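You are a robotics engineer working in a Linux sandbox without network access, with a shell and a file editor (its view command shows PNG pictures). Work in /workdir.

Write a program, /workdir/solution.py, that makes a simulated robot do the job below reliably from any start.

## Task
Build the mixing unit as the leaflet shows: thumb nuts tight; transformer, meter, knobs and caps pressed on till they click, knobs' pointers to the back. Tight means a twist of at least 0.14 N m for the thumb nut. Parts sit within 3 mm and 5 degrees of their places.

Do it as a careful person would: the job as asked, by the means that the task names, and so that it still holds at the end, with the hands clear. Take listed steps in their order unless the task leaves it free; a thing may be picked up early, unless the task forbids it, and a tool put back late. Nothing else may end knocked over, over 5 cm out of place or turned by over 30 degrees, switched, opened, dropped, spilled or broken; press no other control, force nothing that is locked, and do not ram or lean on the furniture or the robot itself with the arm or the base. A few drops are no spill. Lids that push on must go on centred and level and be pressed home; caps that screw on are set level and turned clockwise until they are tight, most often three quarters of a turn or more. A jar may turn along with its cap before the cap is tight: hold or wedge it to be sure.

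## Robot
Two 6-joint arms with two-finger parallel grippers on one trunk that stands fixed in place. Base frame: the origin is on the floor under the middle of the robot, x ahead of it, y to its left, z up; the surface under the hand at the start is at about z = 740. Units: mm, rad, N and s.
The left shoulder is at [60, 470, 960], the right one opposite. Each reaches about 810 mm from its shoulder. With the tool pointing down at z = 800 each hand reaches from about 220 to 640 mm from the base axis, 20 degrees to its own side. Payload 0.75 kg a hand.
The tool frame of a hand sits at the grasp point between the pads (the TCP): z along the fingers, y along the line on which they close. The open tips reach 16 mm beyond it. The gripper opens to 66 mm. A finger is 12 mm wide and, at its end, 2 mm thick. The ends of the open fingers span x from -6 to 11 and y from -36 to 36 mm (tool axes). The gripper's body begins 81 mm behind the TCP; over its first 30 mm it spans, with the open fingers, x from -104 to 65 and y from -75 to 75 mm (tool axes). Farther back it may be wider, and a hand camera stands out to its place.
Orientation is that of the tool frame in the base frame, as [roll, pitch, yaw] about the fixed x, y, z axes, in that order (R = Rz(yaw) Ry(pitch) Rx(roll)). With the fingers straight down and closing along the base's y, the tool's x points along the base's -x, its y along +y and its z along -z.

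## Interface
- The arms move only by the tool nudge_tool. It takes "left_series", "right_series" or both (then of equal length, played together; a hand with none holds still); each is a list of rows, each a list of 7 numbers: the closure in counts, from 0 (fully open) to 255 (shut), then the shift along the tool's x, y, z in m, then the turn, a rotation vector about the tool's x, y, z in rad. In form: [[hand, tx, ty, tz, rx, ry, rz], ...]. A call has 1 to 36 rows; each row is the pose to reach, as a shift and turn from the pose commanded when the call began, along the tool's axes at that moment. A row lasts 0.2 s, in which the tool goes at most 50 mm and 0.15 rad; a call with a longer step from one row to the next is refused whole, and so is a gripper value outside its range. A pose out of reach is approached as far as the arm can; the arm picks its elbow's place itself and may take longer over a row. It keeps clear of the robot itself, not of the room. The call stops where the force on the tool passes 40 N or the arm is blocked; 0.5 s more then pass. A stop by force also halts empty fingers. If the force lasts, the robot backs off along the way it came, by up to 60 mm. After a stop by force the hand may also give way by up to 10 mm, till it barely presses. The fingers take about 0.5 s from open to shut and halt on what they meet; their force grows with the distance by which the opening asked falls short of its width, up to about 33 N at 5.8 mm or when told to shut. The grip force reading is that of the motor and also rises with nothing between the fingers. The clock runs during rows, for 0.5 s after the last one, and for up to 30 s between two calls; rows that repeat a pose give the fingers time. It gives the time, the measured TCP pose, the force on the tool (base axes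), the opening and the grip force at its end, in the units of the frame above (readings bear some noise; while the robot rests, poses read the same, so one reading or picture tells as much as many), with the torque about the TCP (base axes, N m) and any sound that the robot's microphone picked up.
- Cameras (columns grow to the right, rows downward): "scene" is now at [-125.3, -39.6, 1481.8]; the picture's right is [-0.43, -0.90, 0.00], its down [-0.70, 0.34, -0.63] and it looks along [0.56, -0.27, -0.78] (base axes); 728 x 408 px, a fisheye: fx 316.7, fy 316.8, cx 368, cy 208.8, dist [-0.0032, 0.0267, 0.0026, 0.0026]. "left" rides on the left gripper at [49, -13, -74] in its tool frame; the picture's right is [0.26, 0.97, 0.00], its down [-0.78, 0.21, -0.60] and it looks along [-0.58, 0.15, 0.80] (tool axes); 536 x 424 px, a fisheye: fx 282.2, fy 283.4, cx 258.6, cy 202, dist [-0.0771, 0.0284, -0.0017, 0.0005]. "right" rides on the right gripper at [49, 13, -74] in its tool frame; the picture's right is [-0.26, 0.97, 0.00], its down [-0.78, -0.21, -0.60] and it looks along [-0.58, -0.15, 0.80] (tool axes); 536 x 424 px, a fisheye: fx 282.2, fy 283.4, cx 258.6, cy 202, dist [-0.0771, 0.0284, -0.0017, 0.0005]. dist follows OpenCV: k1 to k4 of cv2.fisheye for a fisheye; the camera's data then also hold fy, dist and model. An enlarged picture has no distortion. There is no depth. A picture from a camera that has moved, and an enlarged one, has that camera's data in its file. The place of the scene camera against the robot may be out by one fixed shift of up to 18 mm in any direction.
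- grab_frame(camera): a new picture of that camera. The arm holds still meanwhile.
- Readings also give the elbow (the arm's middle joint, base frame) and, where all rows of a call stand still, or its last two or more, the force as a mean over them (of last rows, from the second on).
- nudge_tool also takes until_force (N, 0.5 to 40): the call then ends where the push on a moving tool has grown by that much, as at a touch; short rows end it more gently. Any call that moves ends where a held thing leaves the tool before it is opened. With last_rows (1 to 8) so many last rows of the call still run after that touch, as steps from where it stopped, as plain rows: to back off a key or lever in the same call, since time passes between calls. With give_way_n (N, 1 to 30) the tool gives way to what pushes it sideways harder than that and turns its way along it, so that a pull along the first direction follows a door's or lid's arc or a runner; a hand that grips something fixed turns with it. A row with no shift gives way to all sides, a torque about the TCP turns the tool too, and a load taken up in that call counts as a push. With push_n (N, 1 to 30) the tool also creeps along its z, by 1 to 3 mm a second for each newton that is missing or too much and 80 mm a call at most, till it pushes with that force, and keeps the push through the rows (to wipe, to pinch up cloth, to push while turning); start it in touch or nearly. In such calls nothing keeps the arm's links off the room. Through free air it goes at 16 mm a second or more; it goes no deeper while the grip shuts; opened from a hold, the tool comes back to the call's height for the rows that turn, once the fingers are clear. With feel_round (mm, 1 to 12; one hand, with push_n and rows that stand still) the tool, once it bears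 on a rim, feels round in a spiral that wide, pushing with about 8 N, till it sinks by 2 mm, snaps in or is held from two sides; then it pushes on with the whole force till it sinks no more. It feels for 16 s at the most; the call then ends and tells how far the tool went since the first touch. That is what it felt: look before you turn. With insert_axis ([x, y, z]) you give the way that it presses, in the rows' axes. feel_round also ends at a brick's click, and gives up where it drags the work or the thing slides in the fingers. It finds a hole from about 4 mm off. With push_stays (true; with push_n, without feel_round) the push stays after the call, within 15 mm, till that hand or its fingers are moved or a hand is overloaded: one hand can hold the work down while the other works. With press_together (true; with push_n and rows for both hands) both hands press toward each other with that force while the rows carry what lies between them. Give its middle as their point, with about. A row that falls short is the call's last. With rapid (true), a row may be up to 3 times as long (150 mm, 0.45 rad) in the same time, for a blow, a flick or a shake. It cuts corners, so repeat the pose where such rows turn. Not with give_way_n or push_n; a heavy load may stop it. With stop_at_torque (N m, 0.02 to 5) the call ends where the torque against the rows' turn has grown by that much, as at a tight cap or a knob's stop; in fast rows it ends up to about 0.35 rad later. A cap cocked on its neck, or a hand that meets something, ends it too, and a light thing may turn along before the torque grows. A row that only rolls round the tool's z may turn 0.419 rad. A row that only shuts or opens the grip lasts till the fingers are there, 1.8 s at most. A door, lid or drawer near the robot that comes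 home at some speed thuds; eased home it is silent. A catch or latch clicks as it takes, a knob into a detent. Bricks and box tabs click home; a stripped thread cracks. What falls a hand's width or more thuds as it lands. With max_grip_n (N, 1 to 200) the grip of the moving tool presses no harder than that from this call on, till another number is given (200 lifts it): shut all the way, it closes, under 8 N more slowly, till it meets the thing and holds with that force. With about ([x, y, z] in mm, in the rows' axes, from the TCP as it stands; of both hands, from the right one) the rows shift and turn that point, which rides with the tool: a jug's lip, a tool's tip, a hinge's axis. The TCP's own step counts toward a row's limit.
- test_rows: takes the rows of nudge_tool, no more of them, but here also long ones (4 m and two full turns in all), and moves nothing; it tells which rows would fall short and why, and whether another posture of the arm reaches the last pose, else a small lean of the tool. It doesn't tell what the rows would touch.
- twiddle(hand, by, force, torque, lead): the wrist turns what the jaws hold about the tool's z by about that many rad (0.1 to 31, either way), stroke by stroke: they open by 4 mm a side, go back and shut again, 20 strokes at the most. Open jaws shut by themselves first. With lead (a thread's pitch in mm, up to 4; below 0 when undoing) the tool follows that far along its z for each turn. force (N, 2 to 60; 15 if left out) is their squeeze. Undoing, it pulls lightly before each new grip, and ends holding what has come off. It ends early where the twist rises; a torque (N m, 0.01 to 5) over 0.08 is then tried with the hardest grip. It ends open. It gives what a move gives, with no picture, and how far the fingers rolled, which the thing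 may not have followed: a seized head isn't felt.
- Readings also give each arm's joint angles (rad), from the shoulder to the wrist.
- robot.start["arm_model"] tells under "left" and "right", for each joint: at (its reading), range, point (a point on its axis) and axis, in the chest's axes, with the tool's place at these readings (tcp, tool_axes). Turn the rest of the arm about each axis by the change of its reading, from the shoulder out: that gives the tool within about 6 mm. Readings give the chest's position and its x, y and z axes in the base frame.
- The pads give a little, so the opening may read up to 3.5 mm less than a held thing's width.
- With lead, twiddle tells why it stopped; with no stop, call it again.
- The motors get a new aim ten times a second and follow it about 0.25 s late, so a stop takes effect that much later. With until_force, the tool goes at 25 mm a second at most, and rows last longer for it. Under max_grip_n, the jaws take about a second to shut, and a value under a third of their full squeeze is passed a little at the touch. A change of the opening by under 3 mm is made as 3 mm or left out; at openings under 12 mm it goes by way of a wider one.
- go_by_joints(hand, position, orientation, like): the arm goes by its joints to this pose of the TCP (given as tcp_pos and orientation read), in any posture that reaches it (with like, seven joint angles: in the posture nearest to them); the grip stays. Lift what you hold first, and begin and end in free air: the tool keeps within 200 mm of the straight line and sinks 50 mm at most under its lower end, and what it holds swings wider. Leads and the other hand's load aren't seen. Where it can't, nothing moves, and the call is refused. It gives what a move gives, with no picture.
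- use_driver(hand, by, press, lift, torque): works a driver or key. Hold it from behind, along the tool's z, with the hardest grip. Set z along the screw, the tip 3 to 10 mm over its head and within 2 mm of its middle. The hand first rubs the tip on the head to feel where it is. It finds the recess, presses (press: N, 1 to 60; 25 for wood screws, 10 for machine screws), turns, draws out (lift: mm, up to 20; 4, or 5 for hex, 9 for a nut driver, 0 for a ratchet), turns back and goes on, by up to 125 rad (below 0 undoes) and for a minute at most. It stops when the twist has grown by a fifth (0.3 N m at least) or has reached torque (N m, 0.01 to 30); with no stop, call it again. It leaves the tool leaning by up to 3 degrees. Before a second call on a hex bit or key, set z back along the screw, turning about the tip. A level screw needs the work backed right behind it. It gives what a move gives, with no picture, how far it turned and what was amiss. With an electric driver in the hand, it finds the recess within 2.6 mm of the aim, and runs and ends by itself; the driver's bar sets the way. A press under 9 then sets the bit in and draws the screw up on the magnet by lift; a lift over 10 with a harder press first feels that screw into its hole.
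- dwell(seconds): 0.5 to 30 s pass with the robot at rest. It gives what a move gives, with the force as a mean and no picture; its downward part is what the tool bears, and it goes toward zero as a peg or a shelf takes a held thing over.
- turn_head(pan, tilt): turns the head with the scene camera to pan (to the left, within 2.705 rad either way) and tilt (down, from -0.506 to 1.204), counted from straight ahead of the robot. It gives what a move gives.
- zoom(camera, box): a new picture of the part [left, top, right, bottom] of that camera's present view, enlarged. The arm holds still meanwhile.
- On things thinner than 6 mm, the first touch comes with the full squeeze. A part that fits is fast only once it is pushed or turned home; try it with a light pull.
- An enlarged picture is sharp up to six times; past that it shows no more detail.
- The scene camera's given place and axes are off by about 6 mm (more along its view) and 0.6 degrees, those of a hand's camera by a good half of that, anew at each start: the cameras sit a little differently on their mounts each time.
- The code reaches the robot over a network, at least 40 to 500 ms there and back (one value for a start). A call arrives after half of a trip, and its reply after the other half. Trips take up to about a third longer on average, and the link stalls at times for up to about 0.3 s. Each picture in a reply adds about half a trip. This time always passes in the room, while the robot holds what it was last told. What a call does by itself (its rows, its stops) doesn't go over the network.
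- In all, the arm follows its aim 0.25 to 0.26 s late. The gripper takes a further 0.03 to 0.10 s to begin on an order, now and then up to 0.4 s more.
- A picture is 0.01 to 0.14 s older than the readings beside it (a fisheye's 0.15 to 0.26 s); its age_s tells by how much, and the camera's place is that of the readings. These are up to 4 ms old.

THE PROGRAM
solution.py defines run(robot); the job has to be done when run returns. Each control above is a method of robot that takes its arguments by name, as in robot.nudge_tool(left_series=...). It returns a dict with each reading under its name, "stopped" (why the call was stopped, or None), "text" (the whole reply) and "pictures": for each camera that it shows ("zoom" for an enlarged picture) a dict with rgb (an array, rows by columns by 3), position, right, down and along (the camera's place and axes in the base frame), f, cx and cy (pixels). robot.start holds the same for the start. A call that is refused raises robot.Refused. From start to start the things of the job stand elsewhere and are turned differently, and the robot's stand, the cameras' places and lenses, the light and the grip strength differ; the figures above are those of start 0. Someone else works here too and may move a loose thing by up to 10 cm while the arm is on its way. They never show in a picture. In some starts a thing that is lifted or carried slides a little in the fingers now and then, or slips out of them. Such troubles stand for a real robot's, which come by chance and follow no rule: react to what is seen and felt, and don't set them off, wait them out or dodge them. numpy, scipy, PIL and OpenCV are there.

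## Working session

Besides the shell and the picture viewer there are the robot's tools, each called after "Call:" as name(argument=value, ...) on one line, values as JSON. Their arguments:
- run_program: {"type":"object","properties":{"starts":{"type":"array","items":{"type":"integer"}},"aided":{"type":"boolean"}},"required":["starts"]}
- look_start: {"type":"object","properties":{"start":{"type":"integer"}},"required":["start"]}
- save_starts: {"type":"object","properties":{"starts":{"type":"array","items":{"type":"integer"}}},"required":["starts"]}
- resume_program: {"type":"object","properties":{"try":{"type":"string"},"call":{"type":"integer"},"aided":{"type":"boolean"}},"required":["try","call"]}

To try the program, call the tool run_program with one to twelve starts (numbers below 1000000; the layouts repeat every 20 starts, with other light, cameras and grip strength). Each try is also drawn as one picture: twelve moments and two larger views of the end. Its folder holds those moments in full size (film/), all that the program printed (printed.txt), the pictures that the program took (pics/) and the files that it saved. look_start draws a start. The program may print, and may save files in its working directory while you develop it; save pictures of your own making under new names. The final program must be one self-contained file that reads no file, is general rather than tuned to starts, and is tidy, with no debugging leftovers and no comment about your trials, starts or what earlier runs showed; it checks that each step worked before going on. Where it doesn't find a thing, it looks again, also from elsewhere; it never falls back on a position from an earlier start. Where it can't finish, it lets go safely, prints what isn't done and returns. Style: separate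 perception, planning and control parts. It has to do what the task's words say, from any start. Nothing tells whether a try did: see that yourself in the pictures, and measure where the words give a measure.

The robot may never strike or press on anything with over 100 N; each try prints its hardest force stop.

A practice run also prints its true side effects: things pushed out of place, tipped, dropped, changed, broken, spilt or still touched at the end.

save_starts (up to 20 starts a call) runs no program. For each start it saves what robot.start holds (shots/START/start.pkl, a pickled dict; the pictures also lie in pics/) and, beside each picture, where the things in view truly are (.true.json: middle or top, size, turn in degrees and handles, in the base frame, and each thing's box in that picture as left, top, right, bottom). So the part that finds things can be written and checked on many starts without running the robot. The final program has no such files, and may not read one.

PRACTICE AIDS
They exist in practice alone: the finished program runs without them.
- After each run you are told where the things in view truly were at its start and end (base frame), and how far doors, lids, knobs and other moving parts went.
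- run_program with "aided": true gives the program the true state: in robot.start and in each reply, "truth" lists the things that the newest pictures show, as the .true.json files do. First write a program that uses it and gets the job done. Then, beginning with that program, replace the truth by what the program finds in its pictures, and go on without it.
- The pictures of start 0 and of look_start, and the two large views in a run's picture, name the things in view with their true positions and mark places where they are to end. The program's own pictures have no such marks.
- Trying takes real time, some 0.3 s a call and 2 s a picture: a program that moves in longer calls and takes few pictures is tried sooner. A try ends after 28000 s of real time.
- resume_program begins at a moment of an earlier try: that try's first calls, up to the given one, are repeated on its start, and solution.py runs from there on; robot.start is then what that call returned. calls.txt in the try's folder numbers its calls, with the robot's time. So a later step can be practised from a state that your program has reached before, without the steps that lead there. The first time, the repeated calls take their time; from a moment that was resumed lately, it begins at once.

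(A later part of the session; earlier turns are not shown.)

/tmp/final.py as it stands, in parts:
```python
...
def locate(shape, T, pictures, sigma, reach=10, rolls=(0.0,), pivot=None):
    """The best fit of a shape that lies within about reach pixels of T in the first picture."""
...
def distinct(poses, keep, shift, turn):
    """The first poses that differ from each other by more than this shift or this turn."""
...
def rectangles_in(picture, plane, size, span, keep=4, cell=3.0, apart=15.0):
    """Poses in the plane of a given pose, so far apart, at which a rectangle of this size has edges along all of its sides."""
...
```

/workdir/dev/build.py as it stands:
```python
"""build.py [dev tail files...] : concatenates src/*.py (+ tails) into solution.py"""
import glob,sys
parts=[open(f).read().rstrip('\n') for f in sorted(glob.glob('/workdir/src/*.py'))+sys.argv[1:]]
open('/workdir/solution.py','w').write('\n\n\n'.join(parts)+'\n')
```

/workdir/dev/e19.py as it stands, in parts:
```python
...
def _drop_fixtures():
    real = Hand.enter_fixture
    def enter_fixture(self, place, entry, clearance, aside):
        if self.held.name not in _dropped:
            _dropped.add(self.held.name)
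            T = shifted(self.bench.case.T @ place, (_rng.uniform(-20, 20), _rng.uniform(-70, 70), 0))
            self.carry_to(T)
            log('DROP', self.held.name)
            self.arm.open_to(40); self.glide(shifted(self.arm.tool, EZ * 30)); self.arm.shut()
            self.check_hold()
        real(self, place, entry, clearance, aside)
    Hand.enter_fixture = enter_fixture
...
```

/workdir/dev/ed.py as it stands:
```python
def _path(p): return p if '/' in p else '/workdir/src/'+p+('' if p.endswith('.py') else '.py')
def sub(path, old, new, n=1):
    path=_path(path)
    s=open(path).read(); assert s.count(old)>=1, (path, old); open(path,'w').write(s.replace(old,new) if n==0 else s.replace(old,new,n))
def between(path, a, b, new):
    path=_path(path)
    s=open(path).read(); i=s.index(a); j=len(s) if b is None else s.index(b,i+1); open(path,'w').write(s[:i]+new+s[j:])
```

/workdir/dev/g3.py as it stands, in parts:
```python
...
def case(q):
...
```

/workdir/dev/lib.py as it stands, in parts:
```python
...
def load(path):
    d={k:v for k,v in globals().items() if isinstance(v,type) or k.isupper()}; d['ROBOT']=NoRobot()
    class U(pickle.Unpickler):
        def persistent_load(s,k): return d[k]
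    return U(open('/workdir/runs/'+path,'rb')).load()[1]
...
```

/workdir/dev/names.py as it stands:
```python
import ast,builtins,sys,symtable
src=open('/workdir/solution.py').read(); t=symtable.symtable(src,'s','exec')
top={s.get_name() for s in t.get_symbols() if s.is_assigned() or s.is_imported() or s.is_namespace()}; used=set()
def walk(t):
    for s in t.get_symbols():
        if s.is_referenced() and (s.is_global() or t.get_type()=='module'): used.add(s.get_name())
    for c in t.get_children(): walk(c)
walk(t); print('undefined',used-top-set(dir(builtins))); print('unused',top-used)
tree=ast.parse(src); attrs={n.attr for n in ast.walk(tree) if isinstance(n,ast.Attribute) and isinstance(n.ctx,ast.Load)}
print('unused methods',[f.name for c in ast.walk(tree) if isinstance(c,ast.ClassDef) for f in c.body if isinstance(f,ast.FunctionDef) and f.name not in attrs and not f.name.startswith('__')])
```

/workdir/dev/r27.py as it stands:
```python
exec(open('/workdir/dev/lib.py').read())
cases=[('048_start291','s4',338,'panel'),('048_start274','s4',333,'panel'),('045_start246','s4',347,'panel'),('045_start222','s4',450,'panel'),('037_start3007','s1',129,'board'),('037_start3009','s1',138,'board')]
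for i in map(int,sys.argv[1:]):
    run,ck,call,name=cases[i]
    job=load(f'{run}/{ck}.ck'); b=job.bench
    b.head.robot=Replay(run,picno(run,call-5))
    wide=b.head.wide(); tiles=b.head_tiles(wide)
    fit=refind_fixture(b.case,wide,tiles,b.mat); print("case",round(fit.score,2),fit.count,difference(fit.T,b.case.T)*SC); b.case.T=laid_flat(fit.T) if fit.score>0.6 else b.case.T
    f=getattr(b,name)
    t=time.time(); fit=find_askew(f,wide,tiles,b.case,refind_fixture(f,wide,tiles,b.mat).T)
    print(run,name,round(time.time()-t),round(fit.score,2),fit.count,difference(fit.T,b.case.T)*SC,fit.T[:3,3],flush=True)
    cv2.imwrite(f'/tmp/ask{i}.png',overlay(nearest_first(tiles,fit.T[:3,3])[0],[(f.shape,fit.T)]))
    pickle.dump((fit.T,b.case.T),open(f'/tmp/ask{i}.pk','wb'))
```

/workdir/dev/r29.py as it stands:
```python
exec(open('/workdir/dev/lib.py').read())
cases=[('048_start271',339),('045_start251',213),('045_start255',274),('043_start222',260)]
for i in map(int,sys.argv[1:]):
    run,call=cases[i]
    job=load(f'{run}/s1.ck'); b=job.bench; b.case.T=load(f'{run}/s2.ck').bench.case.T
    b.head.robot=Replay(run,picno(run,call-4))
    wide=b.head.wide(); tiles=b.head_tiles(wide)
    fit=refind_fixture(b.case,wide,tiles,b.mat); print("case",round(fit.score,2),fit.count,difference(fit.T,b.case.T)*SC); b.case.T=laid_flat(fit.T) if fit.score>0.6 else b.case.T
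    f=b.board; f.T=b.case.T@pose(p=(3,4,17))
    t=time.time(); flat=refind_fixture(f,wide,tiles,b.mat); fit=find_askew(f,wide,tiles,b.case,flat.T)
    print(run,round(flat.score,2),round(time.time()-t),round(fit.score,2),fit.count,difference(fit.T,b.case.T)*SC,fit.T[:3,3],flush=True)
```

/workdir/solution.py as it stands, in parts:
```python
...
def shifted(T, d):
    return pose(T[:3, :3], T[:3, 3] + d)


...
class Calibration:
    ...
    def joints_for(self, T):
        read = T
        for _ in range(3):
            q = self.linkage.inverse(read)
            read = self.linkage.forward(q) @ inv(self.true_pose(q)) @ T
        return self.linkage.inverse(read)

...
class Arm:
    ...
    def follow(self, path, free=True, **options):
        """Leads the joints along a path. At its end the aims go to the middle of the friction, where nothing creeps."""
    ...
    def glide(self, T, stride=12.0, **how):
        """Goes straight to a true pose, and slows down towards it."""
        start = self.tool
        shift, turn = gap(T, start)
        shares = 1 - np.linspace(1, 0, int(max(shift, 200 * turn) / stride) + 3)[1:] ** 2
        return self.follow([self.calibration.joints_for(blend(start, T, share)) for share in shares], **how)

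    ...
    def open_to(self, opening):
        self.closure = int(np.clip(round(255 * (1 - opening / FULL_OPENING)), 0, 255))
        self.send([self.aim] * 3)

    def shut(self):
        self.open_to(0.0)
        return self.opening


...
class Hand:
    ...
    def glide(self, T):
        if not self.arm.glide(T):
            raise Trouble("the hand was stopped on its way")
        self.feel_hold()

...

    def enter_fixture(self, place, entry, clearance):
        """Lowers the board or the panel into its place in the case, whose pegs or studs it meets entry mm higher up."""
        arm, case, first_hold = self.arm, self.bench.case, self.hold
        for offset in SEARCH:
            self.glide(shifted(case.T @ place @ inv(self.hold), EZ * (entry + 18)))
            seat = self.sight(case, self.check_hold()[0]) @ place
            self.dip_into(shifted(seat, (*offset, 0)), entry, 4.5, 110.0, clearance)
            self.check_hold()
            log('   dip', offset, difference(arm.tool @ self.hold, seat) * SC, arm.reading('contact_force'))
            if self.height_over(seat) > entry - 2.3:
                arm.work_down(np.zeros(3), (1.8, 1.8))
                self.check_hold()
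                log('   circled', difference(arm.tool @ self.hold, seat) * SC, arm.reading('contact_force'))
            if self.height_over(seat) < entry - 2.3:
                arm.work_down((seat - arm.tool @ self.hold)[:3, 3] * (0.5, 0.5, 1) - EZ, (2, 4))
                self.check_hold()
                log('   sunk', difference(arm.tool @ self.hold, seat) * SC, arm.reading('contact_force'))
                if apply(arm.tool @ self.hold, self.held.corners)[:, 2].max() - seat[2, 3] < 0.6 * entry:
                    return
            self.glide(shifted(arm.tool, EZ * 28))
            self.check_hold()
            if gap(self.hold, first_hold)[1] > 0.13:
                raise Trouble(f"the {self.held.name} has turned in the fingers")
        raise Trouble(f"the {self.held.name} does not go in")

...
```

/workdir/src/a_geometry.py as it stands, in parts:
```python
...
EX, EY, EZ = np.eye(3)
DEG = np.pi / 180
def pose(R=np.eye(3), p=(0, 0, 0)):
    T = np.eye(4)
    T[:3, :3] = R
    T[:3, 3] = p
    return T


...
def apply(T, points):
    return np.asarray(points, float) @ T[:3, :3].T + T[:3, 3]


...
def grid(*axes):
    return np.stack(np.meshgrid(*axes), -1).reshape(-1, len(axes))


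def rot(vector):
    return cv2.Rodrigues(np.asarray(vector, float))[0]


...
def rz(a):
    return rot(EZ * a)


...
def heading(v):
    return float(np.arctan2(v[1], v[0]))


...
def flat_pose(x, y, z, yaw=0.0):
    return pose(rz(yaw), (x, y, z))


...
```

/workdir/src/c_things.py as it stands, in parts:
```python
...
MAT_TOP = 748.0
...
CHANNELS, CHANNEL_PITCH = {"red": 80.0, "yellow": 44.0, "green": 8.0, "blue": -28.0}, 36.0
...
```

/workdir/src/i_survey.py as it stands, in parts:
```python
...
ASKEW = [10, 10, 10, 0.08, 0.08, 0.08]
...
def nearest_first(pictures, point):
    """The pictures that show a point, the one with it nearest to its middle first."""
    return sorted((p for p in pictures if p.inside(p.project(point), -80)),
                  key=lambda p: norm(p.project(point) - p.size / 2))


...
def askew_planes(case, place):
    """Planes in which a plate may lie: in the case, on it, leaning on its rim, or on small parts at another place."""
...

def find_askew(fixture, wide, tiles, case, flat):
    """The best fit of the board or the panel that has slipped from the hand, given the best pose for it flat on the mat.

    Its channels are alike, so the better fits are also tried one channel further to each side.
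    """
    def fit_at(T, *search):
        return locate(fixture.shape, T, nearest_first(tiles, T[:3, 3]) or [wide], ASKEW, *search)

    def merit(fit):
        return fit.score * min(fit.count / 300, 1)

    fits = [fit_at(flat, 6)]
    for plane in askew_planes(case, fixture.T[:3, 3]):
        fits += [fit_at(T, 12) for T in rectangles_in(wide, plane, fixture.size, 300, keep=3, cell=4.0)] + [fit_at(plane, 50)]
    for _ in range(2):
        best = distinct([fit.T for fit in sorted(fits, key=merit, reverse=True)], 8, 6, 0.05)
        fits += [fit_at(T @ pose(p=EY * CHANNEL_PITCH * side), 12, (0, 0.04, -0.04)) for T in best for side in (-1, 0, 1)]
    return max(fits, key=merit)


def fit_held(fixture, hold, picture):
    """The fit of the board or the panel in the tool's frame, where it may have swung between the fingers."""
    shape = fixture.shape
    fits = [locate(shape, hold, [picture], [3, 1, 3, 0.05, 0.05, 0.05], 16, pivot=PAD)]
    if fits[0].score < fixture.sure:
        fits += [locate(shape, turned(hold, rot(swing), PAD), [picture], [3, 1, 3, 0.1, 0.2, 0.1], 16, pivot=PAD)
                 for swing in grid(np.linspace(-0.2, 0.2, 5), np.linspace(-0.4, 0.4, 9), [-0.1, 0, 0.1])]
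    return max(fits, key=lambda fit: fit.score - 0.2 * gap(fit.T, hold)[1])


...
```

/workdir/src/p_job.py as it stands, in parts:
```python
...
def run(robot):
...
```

View /tmp/r89.png

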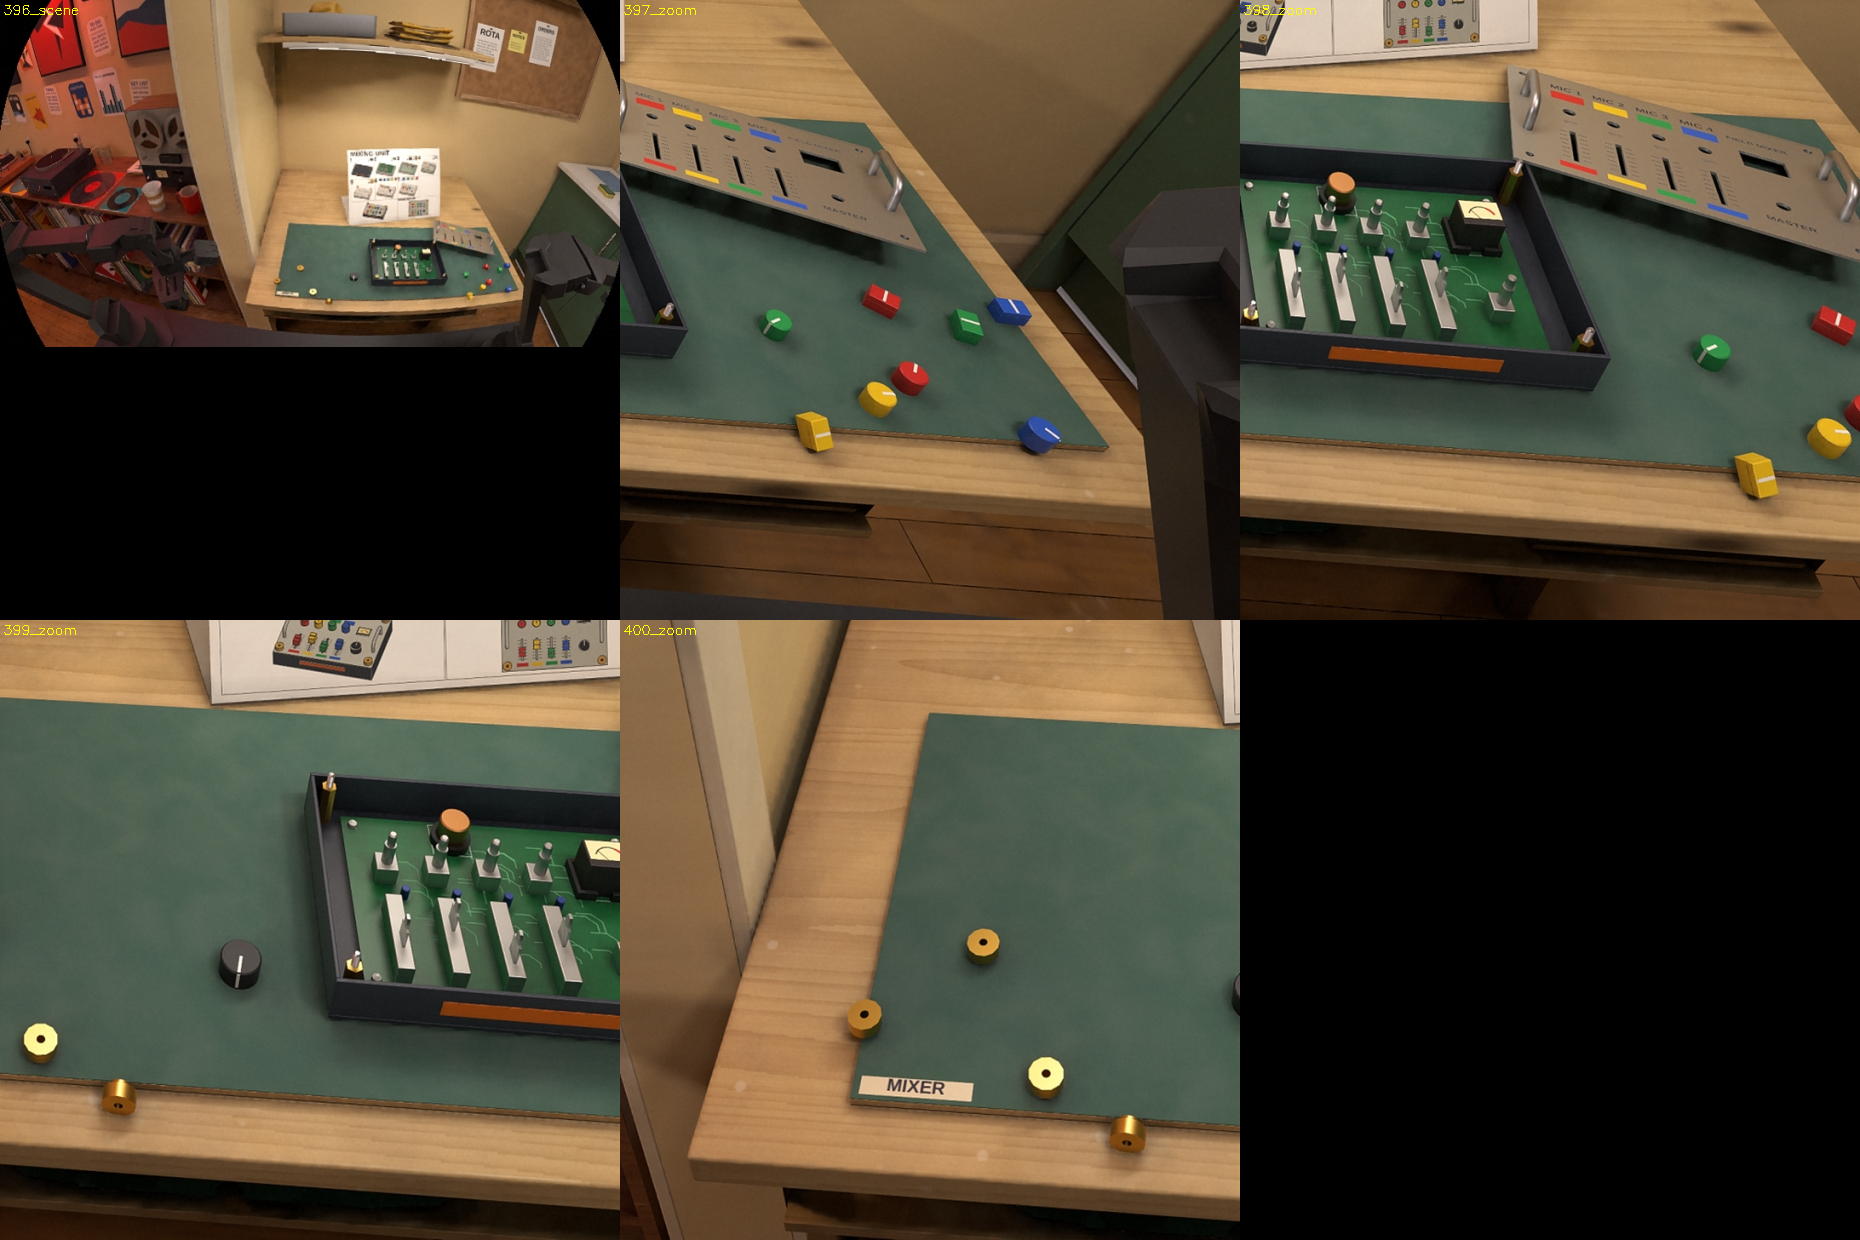

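```bash
cd /workdir && python3 - <<'E'
exec(open('/workdir/dev/ed.py').read())
between('i_survey','def find_askew','def fit_held','''def resting(fixture, R, place):
    """The pose of a plate that is turned so, over a place, with its lowest corner on the mat."""
    return pose(R, place * (1, 1, 0) + EZ * (MAT_TOP - (fixture.corners @ R[2]).min()))


def find_askew(fixture, wide, tiles, case, flat):
    """The best fit of the board or the panel that has slipped from the hand, given the best pose for it flat on the mat.

    Its channels are alike, so the better fits are also tried one channel further to each side. A fit that has it rest on
    nothing counts for nothing.
    """
    def fit_at(T, *search):
        fit = locate(fixture.shape, T, nearest_first(tiles, T[:3, 3]) or tiles, ASKEW, *search)
        fit.score *= min(fit.count / 300, 1) * (-15 < apply(fit.T, fixture.corners)[:, 2].min() - MAT_TOP < 75)
        return fit

    fits = [fit_at(flat, 6)]
    for plane in askew_planes(case, fixture.T[:3, 3]):
        fits += [fit_at(T, 12) for T in rectangles_in(wide, plane, fixture.size, 300, keep=3, cell=4.0)] + [fit_at(plane, 50)]
    for tilt, towards, yaw in grid([10 * DEG, 20 * DEG], np.arange(8) * np.pi / 4, np.linspace(-0.4, 0.4, 9)):
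        R = rot(rz(towards) @ EY * tilt) @ rz(heading(fixture.T[:, 0]) + yaw)
        fits.append(fit_at(resting(fixture, R, fixture.T[:3, 3]), 90))
    for _ in range(2):
        best = distinct([fit.T for fit in sorted(fits, key=lambda fit: -fit.score)], 8, 6, 0.05)
        fits += [fit_at(T @ pose(p=EY * CHANNEL_PITCH * side), 12, (0, 0.04, -0.04)) for T in best for side in (-1, 0, 1)]
    return max(fits, key=lambda fit: fit.score)


''')
s=open('/workdir/dev/r27.py').read()
s=s.replace("('037_start3009','s1',138,'board')]","('037_start3009','s1',138,'board'),('049_start274','s4',360,'panel')]")
s=s.replace("job=load(f'{run}/{ck}.ck')","job=load(f'{run.replace(\"049\",\"048\")}/{ck}.ck')")
s=s.replace("    t=time.time();","    if i==6: f.T=flat_pose(602,-539,826,-0.245+heading(b.case.T[:,0]))\n    t=time.time();")
open('/workdir/dev/r27.py','w').write(s)
E
grep -n "def levelling" -B1 -A3 src/i_survey.py; (python3 dev/r27.py 6 0 1 2 &  python3 dev/r27.py 3 4 5; wait) 2>&1 | cut -c1-170
```

```text
135-
136:def levelling(resting, eye):
137-    """The change of the world that puts these sizes and poses level on top of the mat."""
138-    points = np.vstack([apply(T, [(i * size[0] / 2, j * size[1] / 2, 0) for i in (1, -1) for j in (1, -1)])
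139-                        for size, T in resting])
case 0.83 1997 [ 0.36 -0.17 -0.01  0.04 -0.03 -1.19]
049_start274 panel 71 0.86 1793 [ 123.95 -269.64   21.83   49.36  249.66 -335.05] [ 609.18 -552.6   769.83]
case 0.42 699 [438.49  71.01  -0.    -0.    -0.    23.51]
045_start222 panel 76 0.99 1549 [  -2.4    98.16   57.36   -7.59  -11.07 -422.3 ] [ 450.45 -150.92  805.36]
case 0.81 2011 [ 0.04 -0.53 -0.    0.01 -0.   -3.35]
048_start291 panel 78 0.94 1645 [125.79  -2.46  32.24  12.84 465.5    2.55] [ 536.61 -193.3   780.24]
case 0.82 1997 [ 0.39 -0.19 -0.01  0.04 -0.03 -1.41]
048_start274 panel 73 0.83 1828 [ 102.7  -240.3    30.84  202.52   44.52 -279.42] [ 587.95 -523.27  778.84]
case 0.79 2085 [ 0.04 -0.01 -0.02  0.06  0.01 -0.01]
037_start3007 board 125 0.77 2098 [ -3.59  55.76  35.95 214.04 102.58   7.03] [ 458.54 -248.93  783.95]
case 0.38 1984 [-0.1  -0.16 -0.    0.01 -0.   -1.17]
045_start246 panel 68 0.95 1623 [  34.38  -11.03   57.59   -1.93   35.65 -153.34] [ 512.13 -354.14  805.59]
case 0.65 1999 [-21.63  -0.55  -0.02   0.07  -0.08 -17.47]
037_start3009 board 109 0.82 2261 [  12.31  -28.88   43.35 -188.04 -249.47   -2.82] [ 455.13 -277.39  791.35]
```

```bash
cd /workdir && (python3 dev/r29.py 0 1 &  python3 dev/r29.py 2 3; wait) 2>&1 | cut -c1-170; cat src/l_grips.py | sed -n 1,150p
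```

```text
case 0.8 1920 [-1.04  0.55 -0.02  0.01  0.03  6.49]
045_start255 0.64 110 0.81 2238 [ 0.32 -0.06 10.77  0.37  2.   -3.88] [ 384.32 -151.62  758.77]
case 0.79 2059 [-0.33 -1.06  0.01  0.02  0.02  1.38]
048_start271 0.63 112 0.78 2230 [-0.18 -0.79 10.83  0.71  0.96 -0.57] [ 406.87 -189.04  758.83]
case 0.81 1948 [ 0.24 -0.36 -0.04  0.04  0.01 -0.18]
043_start222 0.65 115 0.81 2174 [ 0.67 -0.02 10.44  2.13  1.13  5.08] [ 452.38 -248.84  758.44]
case 0.81 1987 [ 0.19 -1.12 -0.01  0.03 -0.   -2.41]
045_start251 0.61 114 0.79 2175 [ 0.39 -0.14 10.96  3.02 -0.13  4.15] [ 408.53 -188.54  758.96]
# =====================================================================================
# Planning: how to hold a thing, where to put it down, and from where to look at it
# =====================================================================================

HOVER = 38.0
UPRIGHT_LEANS = np.array([0, 12, -12, 24, -24, 34]) * DEG
TURNING_LEANS = np.outer([1, -1], [0, 12, 24, 34, 42, 49, 56, 64, 75, 90, 110, 130, 140, 150, 180]).ravel()[1:-1] * DEG
FINE_LEANS = np.arange(-54, 55, 6) * DEG
Plan = namedtuple("Plan", "cost hand grip goal")


class Grip:
    """The pose G of the tool in the frame of the thing that it holds, the pose in which it comes to it, and the width.

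    The fingers come so many spare mm wider than that, sink by so much more before they shut, and leave wider by the gap.
    Its rests are the turns in which the thing may be put down, each with a cost: upright, so near to it that it tips up,
    lying, or on its head.
    """

    spares, sink, gap = (13, 8), 0.0, 9.0

    def __init__(self, point, yaw, lean, width, cost=0.0, depth=0.0):
        R = tool_axes(yaw, lean, yaw)
        self.G = self.coming = pose(R, point + R[:, 2] * depth - R @ PAD)
        self.width, self.cost = width, cost
        self.rests = [(rz(yaw) @ ry(tilt * DEG) @ rz(-yaw), cost)
                      for tilt, cost in ((0, 0), (14, 0.2), (-14, 0.2), (90, 4), (-90, 4), (180, 8))]
        self.opening = None

    @property
    def leaving(self):
        return self.G

    def slanted(self, turn, cost):
        """The same grip for fingers that come turned by this rotation vector, and square the thing as they close."""
        other = copy.copy(self)
        other.coming, other.cost = turned(self.G, rot(turn), apply(self.G, PAD)), self.cost + cost
        return other

    def variants(self, up):
        """The grip itself and, where its fingers would close aslant, one that comes more level."""
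        yield self
        line = self.G[:3, 1]
        if 4 * DEG < abs(np.arcsin(line @ up)) < 30 * DEG:
            yield self.slanted(unit(np.cross(up, line)) * np.clip(np.arcsin(line @ up), -13 * DEG, 13 * DEG), 0.4)


def board_grips(for_seating):
    """Grips on flat bodies nearly level with the board's middle, across which it can't swing."""
    bodies = [((*MASTER_AT, 5.5), 15.7)] if for_seating else [((-14, y, 6.5), 11.7) for y in CHANNELS.values()]
    for point, width in bodies:
        for lean in np.arange(-32, 37, 4) * DEG:
            for yaw in (0, np.pi):
                grip = Grip(point + EZ * 4 * abs(lean), yaw, lean, width)
                grip.sink = 3.5
                yield grip


class Hook(Grip):
    """A hold on the bar of one of the panel's handles, with a finger threaded under it from the inside.

    The tips shut beyond the bar. The edge of the plate comes to bear on the back of the threaded finger, which takes the
    panel's weight as a lever, whatever the strength of the grip. The ways in and out are given in the frame of the tool.
    """

    spares, gap = (15,), 15.0

    def __init__(self, side, lean, cost):
        def along_bar(tilt, depth):
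            R = rot(EX * side * tilt * DEG) @ tool_axes(0.0, lean)
            return pose(R, (0, side * HANDLE_Y, BAR_LEVEL) + R[:, 2] * depth - R @ PAD)

        super().__init__(np.zeros(3), 0.0, 0.0, 1.0, cost - 2.1)
        self.coming, self.G = along_bar(49, 22), along_bar(40.5, 44.5)
        self.way_in = pose(p=(0, 5 * side, 23))
        self.way_out = [inv(self.G) @ along_bar(*stop) for stop in np.linspace((40.5, 44.5), (48, -14), 9)]

    @property
    def leaving(self):
        return self.G @ self.way_out[4]


def panel_grips(for_seating):
    """Hooks, or else grips with the tips down on the plate, on a handle's front leg, which leans flat against the inner finger.

    That finger is turned a little towards the panel's middle, or the panel would swing about the closing line.
    """
    for side, lean in grid([-1, 1], [0, 12]):
        yield Hook(side, lean * DEG, 0.25 * (side + 1) * for_seating + lean / 30)
    side = -1 if for_seating else 1
    for lean, cost in ((6, 0.0), (13, 0.05), (0, 0.05), (20, 0.15), (-10, 0.4)):
        yaw = side * (6 + 0.1 * lean) * DEG
        grip = Grip(np.array([-32.5, HANDLE_Y * side, 7.5]), yaw, lean * DEG, 8.0, 2 + cost)
        grip.G = grip.coming = turned(grip.G, rot(rz(yaw) @ EX * -side * TAPER), apply(grip.G, PAD))
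        grip.spares, grip.sink = (11,), 6.0
        yield grip


def shoving_poses(case, way):
    """Poses of the open fingers 12 mm short of a wall of the case, first those that don't wedge on its rim."""
    half = abs(way[:2]) @ case.size / 2
    pulls = [(half - 3, -11), (half - 3, 0), *((-half, lean) for lean in (-11, 0, 12, 24, 36))]
    pushes = [(-half, lean) for lean in (20, 30, 10, 38, 46)]
    yaw, options = (0.0, pulls) if way[0] < 0 else (heading(way), pushes)
    for wall, lean in options:
        poses = (Grip(way * (wall - back) + EZ * 32, yaw, lean * DEG, 0.0).G for back in range(12, 50))
        yield from islice((P for P in poses if finger_room(P, FULL_OPENING, [(case.shape, np.eye(4))]) > 11), 1)


def part_grips(part, leans):
    """Grips on the sides of a part, leaning about the line on which the fingers close.

    A knob has twenty flats, and a corner at its pointer. Held by the corners it would turn in the fingers.
    """
    kind = part.kind
    first = 9 * DEG if part.period else heading(part.T[2, :3])
    spins = first + np.arange(0, 360, (9 if part.tilt > STEEP else 18) if kind.is_round else 90) * DEG
    deepest = min(4.0, kind.middle[2] - 5)
    for spin in spins:
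        crosswise = kind.period > 0 and abs(np.cos(spin)) < 0.45
        width = kind.size[0 if crosswise else 1]
        for lean in leans:
            for less in (0, 2.2, 4.4):
                point, depth = (kind.middle - EZ * less, deepest) if part.T[2, 2] < -0.8 else (kind.middle, deepest - less)
                yield from Grip(point, spin, lean, width, 0.06 * less ** 2 + 0.25 * crosswise, depth).variants(part.T[2, :3])


def end_grips(part):
    """Grips on the ends of a part that lies on its side, which serve to get it out of a tight place."""
    kind, up = part.kind, part.T[2, :3]
    if not kind.is_round:
        up = max((EX, -EX, EY, -EY), key=up.dot)
    for axis in (EZ, -EZ) if part.tilt > STEEP else ():
        ahead = unit(np.cross(axis, up))
        lying = pose(np.c_[ahead, axis, np.cross(ahead, axis)], EZ * kind.height / 2)
        for lean, less in grid(UPRIGHT_LEANS, [0, 3, 5.5, 7.5]):
            grip = Grip(np.zeros(3), 0.0, lean, kind.height, 0.5 + 0.03 * less ** 2, 5 - less)
            grip.G = grip.coming = lying @ grip.G
            grip.rests = [(lying[:3, :3].T, 4)]
            yield from grip.variants(part.T[2, :3])


def usual_grips(part):
    return chain(part_grips(part, TURNING_LEANS), end_grips(part))


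def slanting_grips(part):
    """Grips whose fingers come aslant and tip the part as they close; they serve where no other fits."""
    for grip in chain(part_grips(part, FINE_LEANS), end_grips(part)):
        for slant in (0, 7, -7, 14, -14) if grip.coming is grip.G else ():
```

```bash
cd /workdir && python3 - <<'E'
s=open('dev/e19.py').read()
s=s.replace("def enter_fixture(self, place, entry, clearance, aside):","def enter_fixture(self, place, entry, clearance):").replace("real(self, place, entry, clearance, aside)","real(self, place, entry, clearance)")
s=s.replace("            self.arm.open_to(40); self.glide(shifted(self.arm.tool, EZ * 30)); self.arm.shut()\n","""            start = self.arm.tool
            self.arm.open_to(40)
            if isinstance(self.grip, Hook): self.arm.follow([self.arm.calibration.joints_for(start @ P) for P in self.grip.way_out], free=False)
            self.arm.glide(shifted(self.arm.tool, EZ * 30)); self.arm.shut()
""")
open('dev/e19.py','w').write(s)
E
python3 dev/names.py; python3 dev/build.py dev/tail.py dev/e19.py && wc -l solution.py
```

```text
undefined set()
unused {'io', 'dump', 'run', 'GAIN_X', 'plain', 'truth', 'resumed', 'sys', 'traceback'}
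unused methods ['persistent_id', 'persistent_load']
3315 solution.py
```

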